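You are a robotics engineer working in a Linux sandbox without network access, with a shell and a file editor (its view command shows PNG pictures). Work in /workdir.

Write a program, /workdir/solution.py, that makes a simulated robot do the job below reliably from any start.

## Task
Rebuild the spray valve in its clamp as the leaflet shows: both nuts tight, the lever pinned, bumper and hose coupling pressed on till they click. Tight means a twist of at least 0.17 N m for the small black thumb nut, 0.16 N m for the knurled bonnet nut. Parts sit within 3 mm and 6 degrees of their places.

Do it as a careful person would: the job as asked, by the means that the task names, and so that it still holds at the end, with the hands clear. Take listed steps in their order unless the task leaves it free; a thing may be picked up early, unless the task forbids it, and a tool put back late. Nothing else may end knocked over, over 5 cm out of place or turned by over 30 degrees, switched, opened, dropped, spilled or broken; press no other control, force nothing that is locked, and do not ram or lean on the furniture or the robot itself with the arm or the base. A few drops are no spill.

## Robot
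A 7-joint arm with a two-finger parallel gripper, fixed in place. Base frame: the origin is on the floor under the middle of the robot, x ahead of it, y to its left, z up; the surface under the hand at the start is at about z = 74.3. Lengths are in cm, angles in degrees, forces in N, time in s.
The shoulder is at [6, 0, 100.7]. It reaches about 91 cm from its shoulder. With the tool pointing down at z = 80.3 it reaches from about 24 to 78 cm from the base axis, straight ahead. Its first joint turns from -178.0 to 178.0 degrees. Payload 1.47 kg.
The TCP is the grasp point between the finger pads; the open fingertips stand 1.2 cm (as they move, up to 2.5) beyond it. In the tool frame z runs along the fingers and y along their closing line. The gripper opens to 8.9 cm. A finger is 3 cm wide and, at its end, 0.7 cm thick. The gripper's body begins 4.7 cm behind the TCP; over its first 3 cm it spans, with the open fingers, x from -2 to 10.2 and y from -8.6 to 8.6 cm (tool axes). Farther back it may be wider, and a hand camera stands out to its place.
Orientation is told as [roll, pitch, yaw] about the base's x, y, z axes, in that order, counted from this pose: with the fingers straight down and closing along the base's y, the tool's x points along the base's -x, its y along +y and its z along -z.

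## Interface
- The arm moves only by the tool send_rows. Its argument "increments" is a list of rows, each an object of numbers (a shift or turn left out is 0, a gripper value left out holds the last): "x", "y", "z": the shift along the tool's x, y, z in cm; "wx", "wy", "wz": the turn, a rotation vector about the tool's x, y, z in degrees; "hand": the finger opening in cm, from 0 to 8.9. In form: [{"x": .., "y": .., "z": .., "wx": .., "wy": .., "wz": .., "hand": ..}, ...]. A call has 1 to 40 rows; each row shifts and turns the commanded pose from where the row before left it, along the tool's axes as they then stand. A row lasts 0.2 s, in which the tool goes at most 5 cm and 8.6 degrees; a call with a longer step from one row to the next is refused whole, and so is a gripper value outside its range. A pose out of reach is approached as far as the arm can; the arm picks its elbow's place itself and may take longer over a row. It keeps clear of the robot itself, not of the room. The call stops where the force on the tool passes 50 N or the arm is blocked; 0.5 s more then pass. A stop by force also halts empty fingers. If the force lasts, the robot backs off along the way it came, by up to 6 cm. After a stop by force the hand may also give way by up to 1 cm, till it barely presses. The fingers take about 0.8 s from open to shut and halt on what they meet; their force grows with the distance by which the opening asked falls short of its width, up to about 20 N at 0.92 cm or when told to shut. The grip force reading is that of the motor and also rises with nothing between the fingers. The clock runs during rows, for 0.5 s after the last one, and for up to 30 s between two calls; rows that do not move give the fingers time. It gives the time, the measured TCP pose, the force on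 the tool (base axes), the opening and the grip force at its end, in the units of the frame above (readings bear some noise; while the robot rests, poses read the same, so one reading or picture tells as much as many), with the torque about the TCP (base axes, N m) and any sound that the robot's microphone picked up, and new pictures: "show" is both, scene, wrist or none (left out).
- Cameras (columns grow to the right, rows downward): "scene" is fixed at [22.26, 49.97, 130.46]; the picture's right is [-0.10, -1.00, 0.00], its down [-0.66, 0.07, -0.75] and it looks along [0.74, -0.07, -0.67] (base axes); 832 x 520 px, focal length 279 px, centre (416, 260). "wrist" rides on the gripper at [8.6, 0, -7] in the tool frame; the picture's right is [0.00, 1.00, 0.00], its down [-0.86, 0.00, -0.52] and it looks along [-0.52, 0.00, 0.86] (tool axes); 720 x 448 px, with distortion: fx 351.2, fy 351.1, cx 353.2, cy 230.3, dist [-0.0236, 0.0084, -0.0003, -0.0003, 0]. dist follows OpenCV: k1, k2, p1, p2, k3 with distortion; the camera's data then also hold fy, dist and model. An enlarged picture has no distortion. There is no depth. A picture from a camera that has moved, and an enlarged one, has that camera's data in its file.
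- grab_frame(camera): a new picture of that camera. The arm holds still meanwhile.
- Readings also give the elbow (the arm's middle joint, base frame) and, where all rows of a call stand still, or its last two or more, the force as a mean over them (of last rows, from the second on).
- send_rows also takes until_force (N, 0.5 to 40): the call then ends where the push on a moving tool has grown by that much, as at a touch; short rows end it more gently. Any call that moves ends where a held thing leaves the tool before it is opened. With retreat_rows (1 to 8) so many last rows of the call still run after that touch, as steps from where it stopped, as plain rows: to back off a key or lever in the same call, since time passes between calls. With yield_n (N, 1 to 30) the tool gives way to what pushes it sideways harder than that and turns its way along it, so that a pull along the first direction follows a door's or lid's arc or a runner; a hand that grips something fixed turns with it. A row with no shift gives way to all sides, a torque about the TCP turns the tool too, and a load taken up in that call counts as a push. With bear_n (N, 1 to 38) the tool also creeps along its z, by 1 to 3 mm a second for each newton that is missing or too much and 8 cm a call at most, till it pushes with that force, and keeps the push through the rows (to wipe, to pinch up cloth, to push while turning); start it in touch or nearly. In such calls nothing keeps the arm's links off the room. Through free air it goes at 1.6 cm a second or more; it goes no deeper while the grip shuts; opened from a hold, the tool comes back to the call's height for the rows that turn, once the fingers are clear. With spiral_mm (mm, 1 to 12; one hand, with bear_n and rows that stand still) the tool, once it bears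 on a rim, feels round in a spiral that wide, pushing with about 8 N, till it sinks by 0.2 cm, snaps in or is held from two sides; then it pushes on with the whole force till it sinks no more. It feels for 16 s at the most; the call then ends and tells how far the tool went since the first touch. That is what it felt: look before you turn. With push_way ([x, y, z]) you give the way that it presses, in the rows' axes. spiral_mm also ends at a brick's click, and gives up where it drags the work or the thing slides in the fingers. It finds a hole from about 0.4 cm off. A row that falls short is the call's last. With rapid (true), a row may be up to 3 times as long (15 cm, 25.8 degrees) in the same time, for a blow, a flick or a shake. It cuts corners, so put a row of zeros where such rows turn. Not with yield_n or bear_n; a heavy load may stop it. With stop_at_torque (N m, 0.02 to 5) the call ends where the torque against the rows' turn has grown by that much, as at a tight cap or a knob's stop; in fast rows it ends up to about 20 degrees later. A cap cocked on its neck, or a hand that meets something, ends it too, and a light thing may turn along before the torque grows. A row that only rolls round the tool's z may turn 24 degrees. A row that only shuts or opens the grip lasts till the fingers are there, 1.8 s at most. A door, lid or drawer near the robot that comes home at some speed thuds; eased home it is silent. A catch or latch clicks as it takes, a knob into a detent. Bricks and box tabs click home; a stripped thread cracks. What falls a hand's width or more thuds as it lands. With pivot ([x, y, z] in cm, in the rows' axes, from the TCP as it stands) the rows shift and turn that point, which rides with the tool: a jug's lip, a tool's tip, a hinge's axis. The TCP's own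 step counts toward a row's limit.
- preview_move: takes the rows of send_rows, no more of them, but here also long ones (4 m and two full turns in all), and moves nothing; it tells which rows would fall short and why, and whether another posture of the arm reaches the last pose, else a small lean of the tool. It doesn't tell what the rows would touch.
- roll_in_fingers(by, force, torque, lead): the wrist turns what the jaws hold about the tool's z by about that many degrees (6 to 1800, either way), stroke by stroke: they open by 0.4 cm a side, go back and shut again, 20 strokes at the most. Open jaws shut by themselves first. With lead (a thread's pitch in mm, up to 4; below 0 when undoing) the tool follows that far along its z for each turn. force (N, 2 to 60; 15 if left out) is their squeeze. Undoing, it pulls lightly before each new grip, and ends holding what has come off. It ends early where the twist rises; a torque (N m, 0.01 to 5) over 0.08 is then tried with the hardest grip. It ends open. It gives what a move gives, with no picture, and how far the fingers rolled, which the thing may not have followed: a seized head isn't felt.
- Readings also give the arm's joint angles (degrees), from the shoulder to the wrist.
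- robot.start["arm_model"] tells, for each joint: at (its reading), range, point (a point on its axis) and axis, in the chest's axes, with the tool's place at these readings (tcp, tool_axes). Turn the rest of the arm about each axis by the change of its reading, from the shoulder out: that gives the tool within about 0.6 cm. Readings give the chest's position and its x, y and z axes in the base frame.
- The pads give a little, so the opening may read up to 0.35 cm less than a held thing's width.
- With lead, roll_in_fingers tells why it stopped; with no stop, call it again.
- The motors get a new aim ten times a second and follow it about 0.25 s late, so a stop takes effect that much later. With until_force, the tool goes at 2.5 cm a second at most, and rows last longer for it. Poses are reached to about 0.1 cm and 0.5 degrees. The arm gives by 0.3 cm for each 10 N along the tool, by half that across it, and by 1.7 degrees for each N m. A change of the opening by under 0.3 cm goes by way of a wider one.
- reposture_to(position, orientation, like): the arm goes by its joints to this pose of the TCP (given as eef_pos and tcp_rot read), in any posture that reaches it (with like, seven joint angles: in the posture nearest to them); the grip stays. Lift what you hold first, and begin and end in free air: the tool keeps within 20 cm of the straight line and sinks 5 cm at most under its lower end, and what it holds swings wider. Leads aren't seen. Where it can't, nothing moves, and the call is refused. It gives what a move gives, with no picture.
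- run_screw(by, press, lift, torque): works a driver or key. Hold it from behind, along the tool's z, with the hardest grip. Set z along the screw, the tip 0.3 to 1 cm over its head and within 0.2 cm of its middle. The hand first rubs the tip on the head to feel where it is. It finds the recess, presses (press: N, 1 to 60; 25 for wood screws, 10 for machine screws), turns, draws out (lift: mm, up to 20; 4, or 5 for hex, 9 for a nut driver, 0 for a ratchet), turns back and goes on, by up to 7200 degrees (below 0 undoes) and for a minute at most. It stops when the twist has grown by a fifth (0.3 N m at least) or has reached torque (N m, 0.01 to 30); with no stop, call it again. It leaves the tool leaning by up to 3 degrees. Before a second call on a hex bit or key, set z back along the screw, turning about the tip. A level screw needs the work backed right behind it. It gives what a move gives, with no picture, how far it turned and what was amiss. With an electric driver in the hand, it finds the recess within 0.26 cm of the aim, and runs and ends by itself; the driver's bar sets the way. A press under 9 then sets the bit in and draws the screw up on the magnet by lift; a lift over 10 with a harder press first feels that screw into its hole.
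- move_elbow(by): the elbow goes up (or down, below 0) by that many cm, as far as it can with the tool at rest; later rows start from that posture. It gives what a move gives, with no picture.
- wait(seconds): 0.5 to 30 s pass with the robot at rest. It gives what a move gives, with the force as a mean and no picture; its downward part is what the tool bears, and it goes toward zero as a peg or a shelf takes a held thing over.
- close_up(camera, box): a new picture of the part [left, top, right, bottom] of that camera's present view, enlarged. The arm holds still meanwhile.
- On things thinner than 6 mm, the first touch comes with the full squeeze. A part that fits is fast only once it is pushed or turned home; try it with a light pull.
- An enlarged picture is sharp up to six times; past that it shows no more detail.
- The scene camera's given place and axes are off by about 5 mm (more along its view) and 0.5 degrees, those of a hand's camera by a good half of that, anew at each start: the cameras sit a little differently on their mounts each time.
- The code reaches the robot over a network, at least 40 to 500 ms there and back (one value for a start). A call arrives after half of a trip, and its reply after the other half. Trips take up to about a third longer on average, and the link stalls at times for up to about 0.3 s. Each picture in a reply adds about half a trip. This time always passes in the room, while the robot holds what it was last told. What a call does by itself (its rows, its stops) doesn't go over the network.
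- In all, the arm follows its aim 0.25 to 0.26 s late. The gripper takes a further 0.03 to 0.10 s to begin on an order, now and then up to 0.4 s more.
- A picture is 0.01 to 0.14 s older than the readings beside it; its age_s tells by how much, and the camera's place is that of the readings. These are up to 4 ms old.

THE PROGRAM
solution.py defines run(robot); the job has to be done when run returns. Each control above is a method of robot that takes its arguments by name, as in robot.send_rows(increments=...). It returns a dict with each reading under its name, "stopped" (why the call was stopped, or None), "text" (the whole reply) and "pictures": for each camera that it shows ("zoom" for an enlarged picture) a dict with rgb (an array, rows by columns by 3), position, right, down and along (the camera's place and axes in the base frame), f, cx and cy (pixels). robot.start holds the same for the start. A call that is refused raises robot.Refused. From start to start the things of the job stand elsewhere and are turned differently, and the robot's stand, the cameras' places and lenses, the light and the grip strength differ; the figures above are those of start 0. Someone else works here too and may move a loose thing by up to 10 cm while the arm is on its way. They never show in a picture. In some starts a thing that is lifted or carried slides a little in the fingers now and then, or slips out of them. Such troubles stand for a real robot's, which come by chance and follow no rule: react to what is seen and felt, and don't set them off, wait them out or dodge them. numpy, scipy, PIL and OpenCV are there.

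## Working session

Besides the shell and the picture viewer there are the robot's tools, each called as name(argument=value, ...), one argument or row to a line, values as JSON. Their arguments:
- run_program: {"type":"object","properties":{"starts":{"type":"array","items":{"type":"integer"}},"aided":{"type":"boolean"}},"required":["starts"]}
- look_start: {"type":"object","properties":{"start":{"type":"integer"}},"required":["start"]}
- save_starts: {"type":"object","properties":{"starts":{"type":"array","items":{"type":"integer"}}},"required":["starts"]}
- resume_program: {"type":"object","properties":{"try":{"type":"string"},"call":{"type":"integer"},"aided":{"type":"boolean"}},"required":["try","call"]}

Start 0 reads:
time: 0.0
eef_pos: [37.06, 12.63, 107.24]
tcp_rot: [0.0, 0.0, 0.0]
contact_force: [0.1, -0.3, 0.7]
moment: [0.0, -0.01, 0.0]
grip_width: 8.87
gripper_force: 0.1
joint angles: [66.8, -34.9, -32.4, 125.2, -17.9, 85.5, -139.3]
elbow: [3.5, -13.0, 127.3]
chest position: [-0.01, 0.01, 100.71]
chest axes: [[1.0, 0.0, 0.0], [0.0, 1.0, 0.0], [0.0, 0.0, 1.0]]
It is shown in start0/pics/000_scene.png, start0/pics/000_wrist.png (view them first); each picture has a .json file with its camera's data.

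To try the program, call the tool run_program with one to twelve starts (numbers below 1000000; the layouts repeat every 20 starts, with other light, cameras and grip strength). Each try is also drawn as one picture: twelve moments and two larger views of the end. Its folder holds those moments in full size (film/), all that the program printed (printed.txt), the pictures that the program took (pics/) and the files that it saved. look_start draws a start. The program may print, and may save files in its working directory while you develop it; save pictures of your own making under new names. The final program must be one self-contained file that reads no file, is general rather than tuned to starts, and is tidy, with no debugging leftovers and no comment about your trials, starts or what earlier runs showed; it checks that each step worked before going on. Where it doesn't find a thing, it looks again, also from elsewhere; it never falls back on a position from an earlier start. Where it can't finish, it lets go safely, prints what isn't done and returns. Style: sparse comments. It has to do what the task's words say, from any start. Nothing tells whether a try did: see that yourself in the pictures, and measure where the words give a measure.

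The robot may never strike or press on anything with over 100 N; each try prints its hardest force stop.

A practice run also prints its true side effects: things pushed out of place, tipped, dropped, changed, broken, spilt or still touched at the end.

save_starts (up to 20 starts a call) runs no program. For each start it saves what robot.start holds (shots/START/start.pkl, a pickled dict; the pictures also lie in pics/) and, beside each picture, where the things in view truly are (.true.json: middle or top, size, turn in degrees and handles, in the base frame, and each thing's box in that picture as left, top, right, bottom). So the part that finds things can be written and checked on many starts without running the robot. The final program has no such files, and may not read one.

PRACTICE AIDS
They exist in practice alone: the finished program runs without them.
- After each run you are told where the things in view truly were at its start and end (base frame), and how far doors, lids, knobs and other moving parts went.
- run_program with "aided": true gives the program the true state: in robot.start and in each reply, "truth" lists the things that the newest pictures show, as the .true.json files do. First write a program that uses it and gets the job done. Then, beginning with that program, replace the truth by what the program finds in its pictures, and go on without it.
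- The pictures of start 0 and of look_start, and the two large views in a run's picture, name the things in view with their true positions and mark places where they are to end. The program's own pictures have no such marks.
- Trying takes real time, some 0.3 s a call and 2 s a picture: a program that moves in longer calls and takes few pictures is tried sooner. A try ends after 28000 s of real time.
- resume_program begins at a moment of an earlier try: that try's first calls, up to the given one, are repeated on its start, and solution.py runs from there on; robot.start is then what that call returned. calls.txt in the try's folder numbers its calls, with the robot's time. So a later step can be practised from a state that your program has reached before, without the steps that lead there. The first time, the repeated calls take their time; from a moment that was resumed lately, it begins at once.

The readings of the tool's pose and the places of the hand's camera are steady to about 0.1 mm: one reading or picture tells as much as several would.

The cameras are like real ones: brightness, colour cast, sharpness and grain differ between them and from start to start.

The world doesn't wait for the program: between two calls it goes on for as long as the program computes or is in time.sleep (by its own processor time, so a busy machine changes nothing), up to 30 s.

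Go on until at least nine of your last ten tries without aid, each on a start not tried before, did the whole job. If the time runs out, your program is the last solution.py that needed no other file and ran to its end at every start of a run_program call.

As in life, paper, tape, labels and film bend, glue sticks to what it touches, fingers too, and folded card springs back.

```bash
cd /workdir; ls -laR . | head -50; cat start0/pics/*.json; nproc; free -g
```

```text
.:
total 16
drwxr-xr-x  4 agent agent 4096 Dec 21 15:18 .
drwxr-xr-x 22 root  root  4096 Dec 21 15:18 ..
drwxr-xr-x  2 agent agent 4096 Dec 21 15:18 pics
drwxr-xr-x  3 agent agent 4096 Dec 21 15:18 start0

./pics:
total 8
drwxr-xr-x 2 agent agent 4096 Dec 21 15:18 .
drwxr-xr-x 4 agent agent 4096 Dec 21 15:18 ..

./start0:
total 12
drwxr-xr-x 3 agent agent 4096 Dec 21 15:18 .
drwxr-xr-x 4 agent agent 4096 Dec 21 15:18 ..
drwxr-xr-x 2 agent agent 4096 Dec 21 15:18 pics

./start0/pics:
total 936
drwxr-xr-x 2 agent agent   4096 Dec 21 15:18 .
drwxr-xr-x 3 agent agent   4096 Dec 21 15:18 ..
-rw-r--r-- 1 agent agent    197 Jan  1  1970 000_scene.json
-rw-r--r-- 1 agent agent 509832 Jan  1  1970 000_scene.png
-rw-r--r-- 1 agent agent    275 Jan  1  1970 000_wrist.json
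-rw-r--r-- 1 agent agent 428451 Jan  1  1970 000_wrist.png
{"position": [22.26, 49.97, 130.46], "right": [-0.0978, -0.9952, 0.0], "down": [-0.6635, 0.0652, -0.7453], "along": [0.7418, -0.0729, -0.6667], "f": 278.8, "cx": 416.0, "cy": 260.0, "age_s": 0.085}{"position": [28.45, 12.53, 114.13], "right": [0.0007, 1.0, -0.0004], "down": [0.8563, -0.0003, 0.5165], "along": [0.5165, -0.0008, -0.8563], "f": 351.2, "cx": 353.2, "cy": 230.3, "fy": 351.1, "dist": [-0.0236, 0.0084, -0.0003, -0.0003, 0], "model": "radial", "age_s": 0.046}2
               total        used        free      shared  buff/cache   available
Mem:               3           0           3           0           0           3
Swap:              0           0           0
```

View /workdir/start0/pics/000_scene.png

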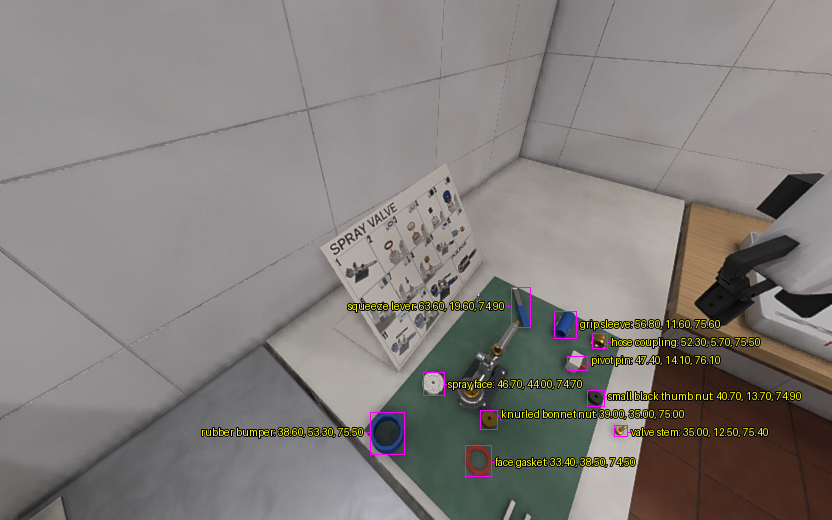

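View /workdir/start0/pics/000_wrist.png

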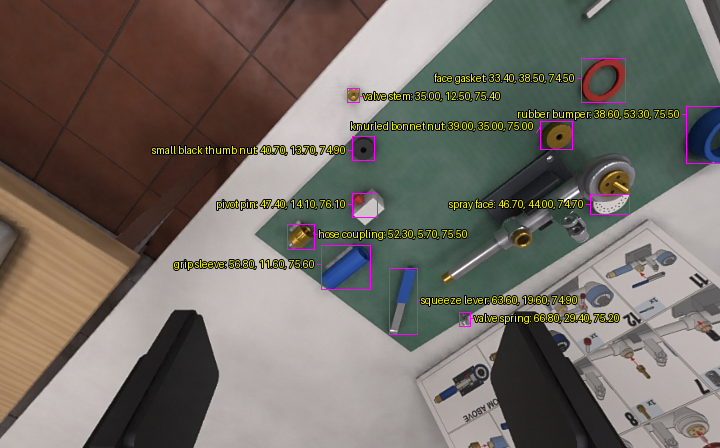

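save_starts(
  starts=[0,1,2,3,4,5,6,7,8,9,10,11,12,13,14,15,16,17,18,19],
)

```text
shots/0: start.pkl, pics/000_scene.true.json, pics/000_wrist.true.json
shots/1: start.pkl, pics/000_scene.true.json, pics/000_wrist.true.json
shots/2: start.pkl, pics/000_scene.true.json, pics/000_wrist.true.json
shots/3: start.pkl, pics/000_scene.true.json, pics/000_wrist.true.json
shots/4: start.pkl, pics/000_scene.true.json, pics/000_wrist.true.json
shots/5: start.pkl, pics/000_scene.true.json, pics/000_wrist.true.json
shots/6: start.pkl, pics/000_scene.true.json, pics/000_wrist.true.json
shots/7: start.pkl, pics/000_scene.true.json, pics/000_wrist.true.json
shots/8: start.pkl, pics/000_scene.true.json, pics/000_wrist.true.json
shots/9: start.pkl, pics/000_scene.true.json, pics/000_wrist.true.json
shots/10: start.pkl, pics/000_scene.true.json, pics/000_wrist.true.json
shots/11: start.pkl, pics/000_scene.true.json, pics/000_wrist.true.json
shots/12: start.pkl, pics/000_scene.true.json, pics/000_wrist.true.json
shots/13: start.pkl, pics/000_scene.true.json, pics/000_wrist.true.json
shots/14: start.pkl, pics/000_scene.true.json, pics/000_wrist.true.json
shots/15: start.pkl, pics/000_scene.true.json, pics/000_wrist.true.json
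shots/16: start.pkl, pics/000_scene.true.json, pics/000_wrist.true.json
shots/17: start.pkl, pics/000_scene.true.json, pics/000_wrist.true.json
shots/18: start.pkl, pics/000_scene.true.json, pics/000_wrist.true.json
shots/19: start.pkl, pics/000_scene.true.json, pics/000_wrist.true.json
```

look_start(
  start=1,
)

```text
time: 0.0
eef_pos: [37.9, 9.77, 110.57]
tcp_rot: [0.0, 0.0, 0.0]
contact_force: [-0.3, 0.9, -0.2]
moment: [0.0, 0.01, 0.02]
grip_width: 8.87
gripper_force: 0.1
joint angles: [67.7, -36.0, -34.5, 119.2, -19.5, 91.7, -141.9]
elbow: [3.9, -13.75, 126.84]
chest position: [-0.0, -0.01, 100.69]
chest axes: [[1.0, 0.0, 0.0], [0.0, 1.0, 0.0], [0.0, 0.0, 1.0]]
pictures: runs/002_start1/pics/000_scene.png, runs/002_start1/pics/000_wrist.png
```

```bash
cd /workdir; cat shots/0/pics/000_scene.true.json; echo; cat shots/0/pics/000_wrist.true.json; echo; python3 -c "
import pickle
d=pickle.load(open('shots/0/start.pkl','rb'))
for k,v in d.items():
    if k!='pictures': print(k,':',v)
for k,v in d['pictures'].items():
    print(k,{a:(b if a!='rgb' else b.shape) for a,b in v.items()})
"; python3 --version; pip list 2>/dev/null
```

```text
{"time_s": 0.0, "things": [{"name": "face gasket", "centre": [33.4, 38.5, 74.5], "size": [4.2, 4.2, 0.5], "yaw": -72.0, "tilt": 0, "foot_top_z": [74.3, 74.8], "box": [465, 445, 491, 476]}, {"name": "spray face", "centre": [46.7, 44.0, 74.7], "size": [4.2, 4.2, 0.9], "yaw": -87.0, "tilt": 0, "foot_top_z": [74.3, 75.2], "box": [423, 372, 444, 395]}, {"name": "valve spring", "centre": [66.8, 29.4, 75.2], "size": [1.2, 1.2, 1.8], "yaw": 121.0, "tilt": 0, "foot_top_z": [74.3, 76.1]}, {"name": "valve stem", "centre": [35.0, 12.5, 75.4], "size": [1.2, 1.2, 2.8], "yaw": 58.0, "tilt": 0, "foot_top_z": [74.0, 76.8], "box": [614, 425, 627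, 436]}, {"name": "grip sleeve", "centre": [56.8, 11.6, 75.6], "size": [2.7, 2.7, 6.8], "yaw": 45.0, "tilt": 90, "foot_top_z": [74.3, 77.0], "box": [554, 311, 576, 338]}, {"name": "squeeze lever", "centre": [63.6, 19.6, 74.9], "size": [12.8, 1.6, 1.2], "yaw": 173.0, "tilt": 0, "foot_top_z": [74.3, 75.5], "box": [511, 287, 530, 327]}, {"name": "pivot pin", "centre": [47.4, 14.1, 76.1], "size": [1.2, 1.2, 3.7], "yaw": -45.0, "tilt": 90, "foot_top_z": [75.4, 76.7], "box": [567, 356, 587, 370]}, {"name": "small black thumb nut", "centre": [40.7, 13.7, 74.9], "size": [2.5, 2.5, 1.2], "yaw": -33.0, "tilt": 0, "foot_top_z": [74.3, 75.5], "box": [587, 390, 604, 406]}, {"name": "rubber bumper", "centre": [38.6, 53.3, 75.5], "size": [5.7, 5.7, 2.5], "yaw": 161.0, "tilt": 0, "foot_top_z": [74.3, 76.8], "box": [370, 412, 404, 454]}, {"name": "knurled bonnet nut", "centre": [39.0, 35.0, 75.0], "size": [2.8, 2.8, 1.4], "yaw": 99.0, "tilt": 0, "foot_top_z": [74.3, 75.7], "box": [480, 410, 497, 429]}, {"name": "hose coupling", "centre": [52.3, 5.7, 75.5], "size": [2.4, 2.4, 3.1], "yaw": -135.0, "tilt": 90, "foot_top_z": [74.3, 76.7], "box": [592, 333, 607, 348]}]}
{"time_s": 0.0, "things": [{"name": "face gasket", "centre": [33.4, 38.5, 74.5], "size": [4.2, 4.2, 0.5], "yaw": -72.0, "tilt": 0, "foot_top_z": [74.3, 74.8], "box": [581, 58, 625, 102]}, {"name": "spray face", "centre": [46.7, 44.0, 74.7], "size": [4.2, 4.2, 0.9], "yaw": -87.0, "tilt": 0, "foot_top_z": [74.3, 75.2], "box": [590, 194, 629, 214]}, {"name": "valve spring", "centre": [66.8, 29.4, 75.2], "size": [1.2, 1.2, 1.8], "yaw": 121.0, "tilt": 0, "foot_top_z": [74.3, 76.1], "box": [459, 312, 470, 326]}, {"name": "valve stem", "centre": [35.0, 12.5, 75.4], "size": [1.2, 1.2, 2.8], "yaw": 58.0, "tilt": 0, "foot_top_z": [74.0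, 76.8], "box": [347, 88, 359, 102]}, {"name": "grip sleeve", "centre": [56.8, 11.6, 75.6], "size": [2.7, 2.7, 6.8], "yaw": 45.0, "tilt": 90, "foot_top_z": [74.3, 77.0], "box": [321, 245, 370, 289]}, {"name": "squeeze lever", "centre": [63.6, 19.6, 74.9], "size": [12.8, 1.6, 1.2], "yaw": 173.0, "tilt": 0, "foot_top_z": [74.3, 75.5], "box": [389, 268, 417, 334]}, {"name": "pivot pin", "centre": [47.4, 14.1, 76.1], "size": [1.2, 1.2, 3.7], "yaw": -45.0, "tilt": 90, "foot_top_z": [75.4, 76.7], "box": [352, 193, 377, 217]}, {"name": "small black thumb nut", "centre": [40.7, 13.7, 74.9], "size": [2.5, 2.5, 1.2], "yaw": -33.0, "tilt": 0, "foot_top_z": [74.3, 75.5], "box": [352, 136, 374, 160]}, {"name": "rubber bumper", "centre": [38.6, 53.3, 75.5], "size": [5.7, 5.7, 2.5], "yaw": 161.0, "tilt": 0, "foot_top_z": [74.3, 76.8], "box": [686, 106, 722, 163]}, {"name": "knurled bonnet nut", "centre": [39.0, 35.0, 75.0], "size": [2.8, 2.8, 1.4], "yaw": 99.0, "tilt": 0, "foot_top_z": [74.3, 75.7], "box": [540, 121, 572, 149]}, {"name": "hose coupling", "centre": [52.3, 5.7, 75.5], "size": [2.4, 2.4, 3.1], "yaw": -135.0, "tilt": 90, "foot_top_z": [74.3, 76.7], "box": [287, 224, 314, 249]}]}
stopped : None
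text : time: 0.0
eef_pos: [37.06, 12.63, 107.24]
tcp_rot: [0.0, 0.0, 0.0]
contact_force: [0.1, -0.3, 0.7]
moment: [0.0, -0.01, 0.0]
grip_width: 8.87
gripper_force: 0.1
joint angles: [66.8, -34.9, -32.4, 125.2, -17.9, 85.5, -139.3]
elbow: [3.5, -13.0, 127.3]
chest position: [-0.01, 0.01, 100.71]
chest axes: [[1.0, 0.0, 0.0], [0.0, 1.0, 0.0], [0.0, 0.0, 1.0]]
time : 0.0
eef_pos : [37.06, 12.63, 107.24]
tcp_rot : [0.0, 0.0, 0.0]
contact_force : [0.1, -0.3, 0.7]
moment : [0.0, -0.01, 0.0]
grip_width : 8.87
gripper_force : 0.1
joint angles : [66.8, -34.9, -32.4, 125.2, -17.9, 85.5, -139.3]
elbow : [3.5, -13.0, 127.3]
chest position : [-0.01, 0.01, 100.71]
chest axes : [[1.0, 0.0, 0.0], [0.0, 1.0, 0.0], [0.0, 0.0, 1.0]]
arm_model : {'at': [66.78, -34.86, -32.45, 125.22, -17.92, 85.46, -139.31], 'range': [[-175.0, 175.0], [-116.0, 118.0], [-175.0, 175.0], [-3.0, 181.0], [-175.0, 175.0], [-95.0, 178.0], [-175.0, 175.0]], 'point': [[6.0, 0.0, 0.0], [6.0, 0.0, 0.0], [-0.6, -15.39, 24.04], [3.42, -13.16, 26.57], [31.3, 7.68, 31.21], [31.3, 7.68, 31.21], [37.07, 12.63, 21.51]], 'axis': [[0.0, 0.0, 1.0], [-0.919, 0.3943, 0.0], [-0.2254, -0.5253, 0.8206], [-0.602, 0.7373, 0.3066], [0.7558, 0.65, -0.0792], [-0.6521, 0.7582, -0.0001], [0.0001, -0.0001, -1.0]], 'slides': [False, False, False, False, False, False, False], 'tcp': [37.07, 12.63, 6.53], 'tool_axes': [[-1.0, 0.0, -0.0001], [0.0, 1.0, -0.0001], [0.0001, -0.0001, -1.0]]}
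scene {'position': array([ 22.26,  49.97, 130.46]), 'right': array([-0.0978, -0.9952,  0.    ]), 'down': array([-0.6635,  0.0652, -0.7453]), 'along': array([ 0.7418, -0.0729, -0.6667]), 'f': 278.8, 'cx': 416.0, 'cy': 260.0, 'age_s': 0.085, 'rgb': (520, 832, 3)}
wrist {'position': array([ 28.45,  12.53, 114.13]), 'right': array([ 7.e-04,  1.e+00, -4.e-04]), 'down': array([ 8.563e-01, -3.000e-04,  5.165e-01]), 'along': array([ 5.165e-01, -8.000e-04, -8.563e-01]), 'f': 351.2, 'cx': 353.2, 'cy': 230.3, 'fy': 351.1, 'dist': array([-0.0236,  0.0084, -0.0003, -0.0003,  0.    ]), 'model': 'radial', 'age_s': 0.046, 'rgb': (448, 720, 3)}
Python 3.13.15
```

View /workdir/runs/002_start1/pics/000_scene.png

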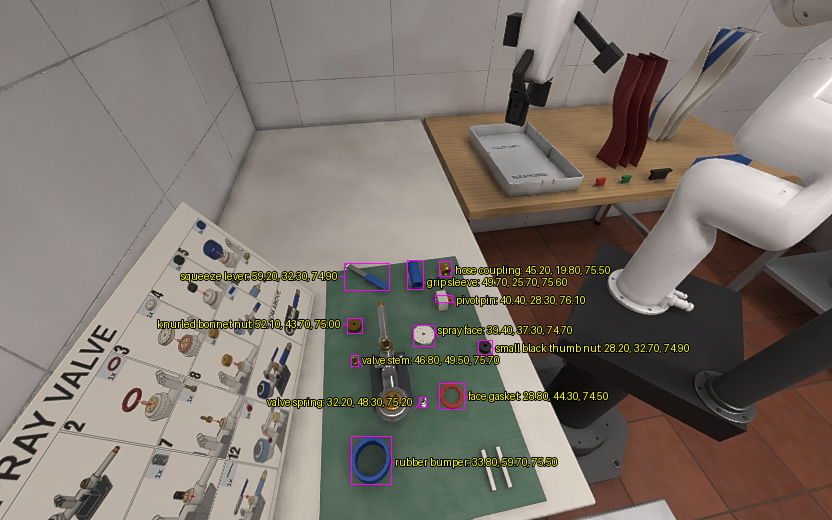

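View /workdir/runs/002_start1/pics/000_wrist.png

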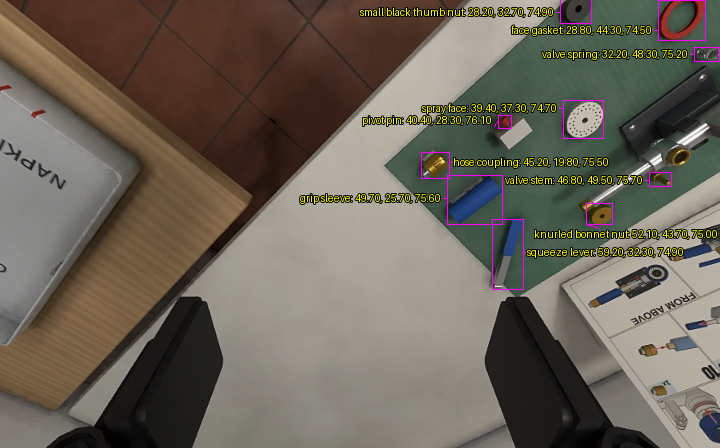

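```bash
cd /workdir; python3 -c "
import pickle,json,numpy as np
from PIL import Image
for s in range(20):
    d=pickle.load(open(f'shots/{s}/start.pkl','rb'))
    sc=d['pictures']['scene']
    print(s,d['eef_pos'],d['tcp_rot'],d['chest position'],sc['position'],sc['along'],sc['f'],sc['rgb'].shape,d['pictures']['wrist']['f'],d['pictures']['wrist']['rgb'].shape)
ims=[]
for s in range(20):
    d=pickle.load(open(f'shots/{s}/start.pkl','rb'))
    ims.append(np.array(Image.fromarray(d['pictures']['scene']['rgb']).resize((500,312))))
Image.fromarray(np.vstack([np.hstack(ims[i*4:i*4+4]) for i in range(5)])).save('pics/all_scene.png')
ims=[]
for s in range(20):
    d=pickle.load(open(f'shots/{s}/start.pkl','rb'))
    ims.append(np.array(Image.fromarray(d['pictures']['wrist']['rgb']).resize((500,312))))
Image.fromarray(np.vstack([np.hstack(ims[i*4:i*4+4]) for i in range(5)])).save('pics/all_wrist.png')
"; python3 -c "
import cv2,scipy,numpy; print(cv2.__version__,scipy.__version__,numpy.__version__)"; python3 -c "import matplotlib" ; python3 -c "import numba"; which gcc
```

```text
0 [37.06, 12.63, 107.24] [0.0, 0.0, 0.0] [-0.01, 0.01, 100.71] [ 22.26  49.97 130.46] [ 0.7418 -0.0729 -0.6667] 278.8 (520, 832, 3) 351.2 (448, 720, 3)
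1 [37.9, 9.77, 110.57] [0.0, 0.0, 0.0] [-0.0, -0.01, 100.69] [ 22.14  64.79 130.44] [ 0.3959 -0.5745 -0.7164] 310.4 (520, 832, 3) 351.2 (448, 720, 3)
2 [40.35, 4.28, 103.46] [0.0, 0.0, 0.0] [0.0, -0.01, 100.7] [  5.25 -64.93 146.46] [ 0.7069  0.1871 -0.6821] 332.0 (520, 832, 3) 351.2 (448, 720, 3)
3 [22.87, -28.97, 111.92] [0.0, 0.0, 0.0] [-0.01, 0.0, 100.7] [ 39.97  49.71 130.49] [-0.0749 -0.8095 -0.5823] 317.8 (520, 832, 3) 351.2 (448, 720, 3)
4 [43.27, 17.83, 102.31] [0.0, 0.0, 0.0] [-0.0, 0.0, 100.71] [ 22.13  49.83 130.41] [ 0.3626 -0.4761 -0.8011] 368.7 (520, 832, 3) 351.2 (448, 720, 3)
5 [37.48, 36.38, 111.87] [0.0, 0.0, 0.0] [-0.01, -0.01, 100.71] [  5.2   64.99 146.41] [ 0.5559 -0.0232 -0.8309] 355.0 (520, 832, 3) 351.2 (448, 720, 3)
6 [38.94, -29.79, 112.01] [0.0, 0.0, 0.0] [-0.01, 0.01, 100.71] [ 22.23  49.79 129.92] [ 0.6254 -0.5723 -0.5305] 339.5 (520, 832, 3) 351.2 (448, 720, 3)
7 [45.99, -8.62, 104.38] [0.0, 0.0, 0.0] [0.01, -0.01, 100.7] [  5.26  49.88 129.89] [ 0.7266 -0.3427 -0.5954] 356.4 (520, 832, 3) 351.2 (448, 720, 3)
8 [20.21, 33.4, 105.86] [0.0, 0.0, 0.0] [0.02, -0.01, 100.71] [ 40.14  64.79 129.85] [ 0.3825 -0.5984 -0.704 ] 278.8 (520, 832, 3) 351.2 (448, 720, 3)
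9 [40.23, -19.05, 104.27] [0.0, 0.0, 0.0] [0.01, -0.01, 100.72] [  5.19  49.74 130.53] [ 0.5176 -0.7114 -0.4753] 323.3 (520, 832, 3) 351.2 (448, 720, 3)
10 [37.56, -27.06, 112.94] [0.0, 0.0, 0.0] [0.0, -0.01, 100.72] [ 22.28 -64.99 145.89] [ 0.7862  0.0194 -0.6177] 278.8 (520, 832, 3) 351.2 (448, 720, 3)
11 [21.62, 46.8, 103.27] [0.0, 0.0, 0.0] [0.01, 0.0, 100.7] [  5.21 -49.73 130.62] [ 0.5831  0.7813 -0.2226] 361.9 (520, 832, 3) 351.2 (448, 720, 3)
12 [33.16, 34.49, 102.43] [0.0, 0.0, 0.0] [0.0, 0.0, 100.72] [ 22.22  64.91 145.84] [ 0.6197 -0.2783 -0.7338] 334.3 (520, 832, 3) 351.2 (448, 720, 3)
13 [16.23, -46.68, 108.33] [0.0, 0.0, 0.1] [0.01, -0.01, 100.7] [ 39.91  49.7  130.54] [-0.2556 -0.8673 -0.4273] 427.4 (520, 832, 3) 351.2 (448, 720, 3)
14 [44.0, -14.3, 105.7] [0.0, 0.0, 0.0] [0.01, -0.02, 100.71] [  5.24  64.9  146.46] [ 0.6876 -0.2716 -0.6734] 367.6 (520, 832, 3) 351.2 (448, 720, 3)
15 [36.93, 13.01, 108.7] [0.0, 0.0, 0.0] [0.01, -0.0, 100.68] [ 22.1   49.82 146.41] [ 0.2626 -0.4986 -0.8261] 388.5 (520, 832, 3) 351.2 (448, 720, 3)
16 [22.63, -42.19, 112.37] [-0.1, -0.1, 0.1] [0.0, -0.02, 100.68] [ 39.94 -64.85 146.38] [-0.1683  0.4343 -0.8849] 422.3 (520, 832, 3) 351.2 (448, 720, 3)
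17 [44.85, -11.32, 106.53] [0.0, 0.0, 0.0] [-0.0, 0.0, 100.69] [ 22.12 -49.71 130.54] [ 0.3481  0.8227 -0.4495] 389.5 (520, 832, 3) 351.2 (448, 720, 3)
18 [38.53, 25.62, 107.31] [0.0, 0.0, 0.0] [-0.01, -0.0, 100.7] [ 40.08 -64.72 146.49] [ 0.2297  0.7679 -0.598 ] 377.5 (520, 832, 3) 351.2 (448, 720, 3)
19 [43.18, 0.73, 112.92] [0.0, 0.0, 0.0] [0.01, -0.0, 100.7] [ 40.21  64.75 129.96] [ 0.6113 -0.6871 -0.3926] 427.1 (520, 832, 3) 351.2 (448, 720, 3)
4.12.0 1.16.1 2.3.5Traceback (most recent call last):
  File "<string>", line 1, in <module>
    import matplotlib
ModuleNotFoundError: No module named 'matplotlib'
Traceback (most recent call last):
  File "<string>", line 1, in <module>
    import numba
ModuleNotFoundError: No module named 'numba'
which: no gcc in (/usr/local/sbin:/usr/local/bin:/usr/sbin:/usr/bin:/sbin:/bin)
```

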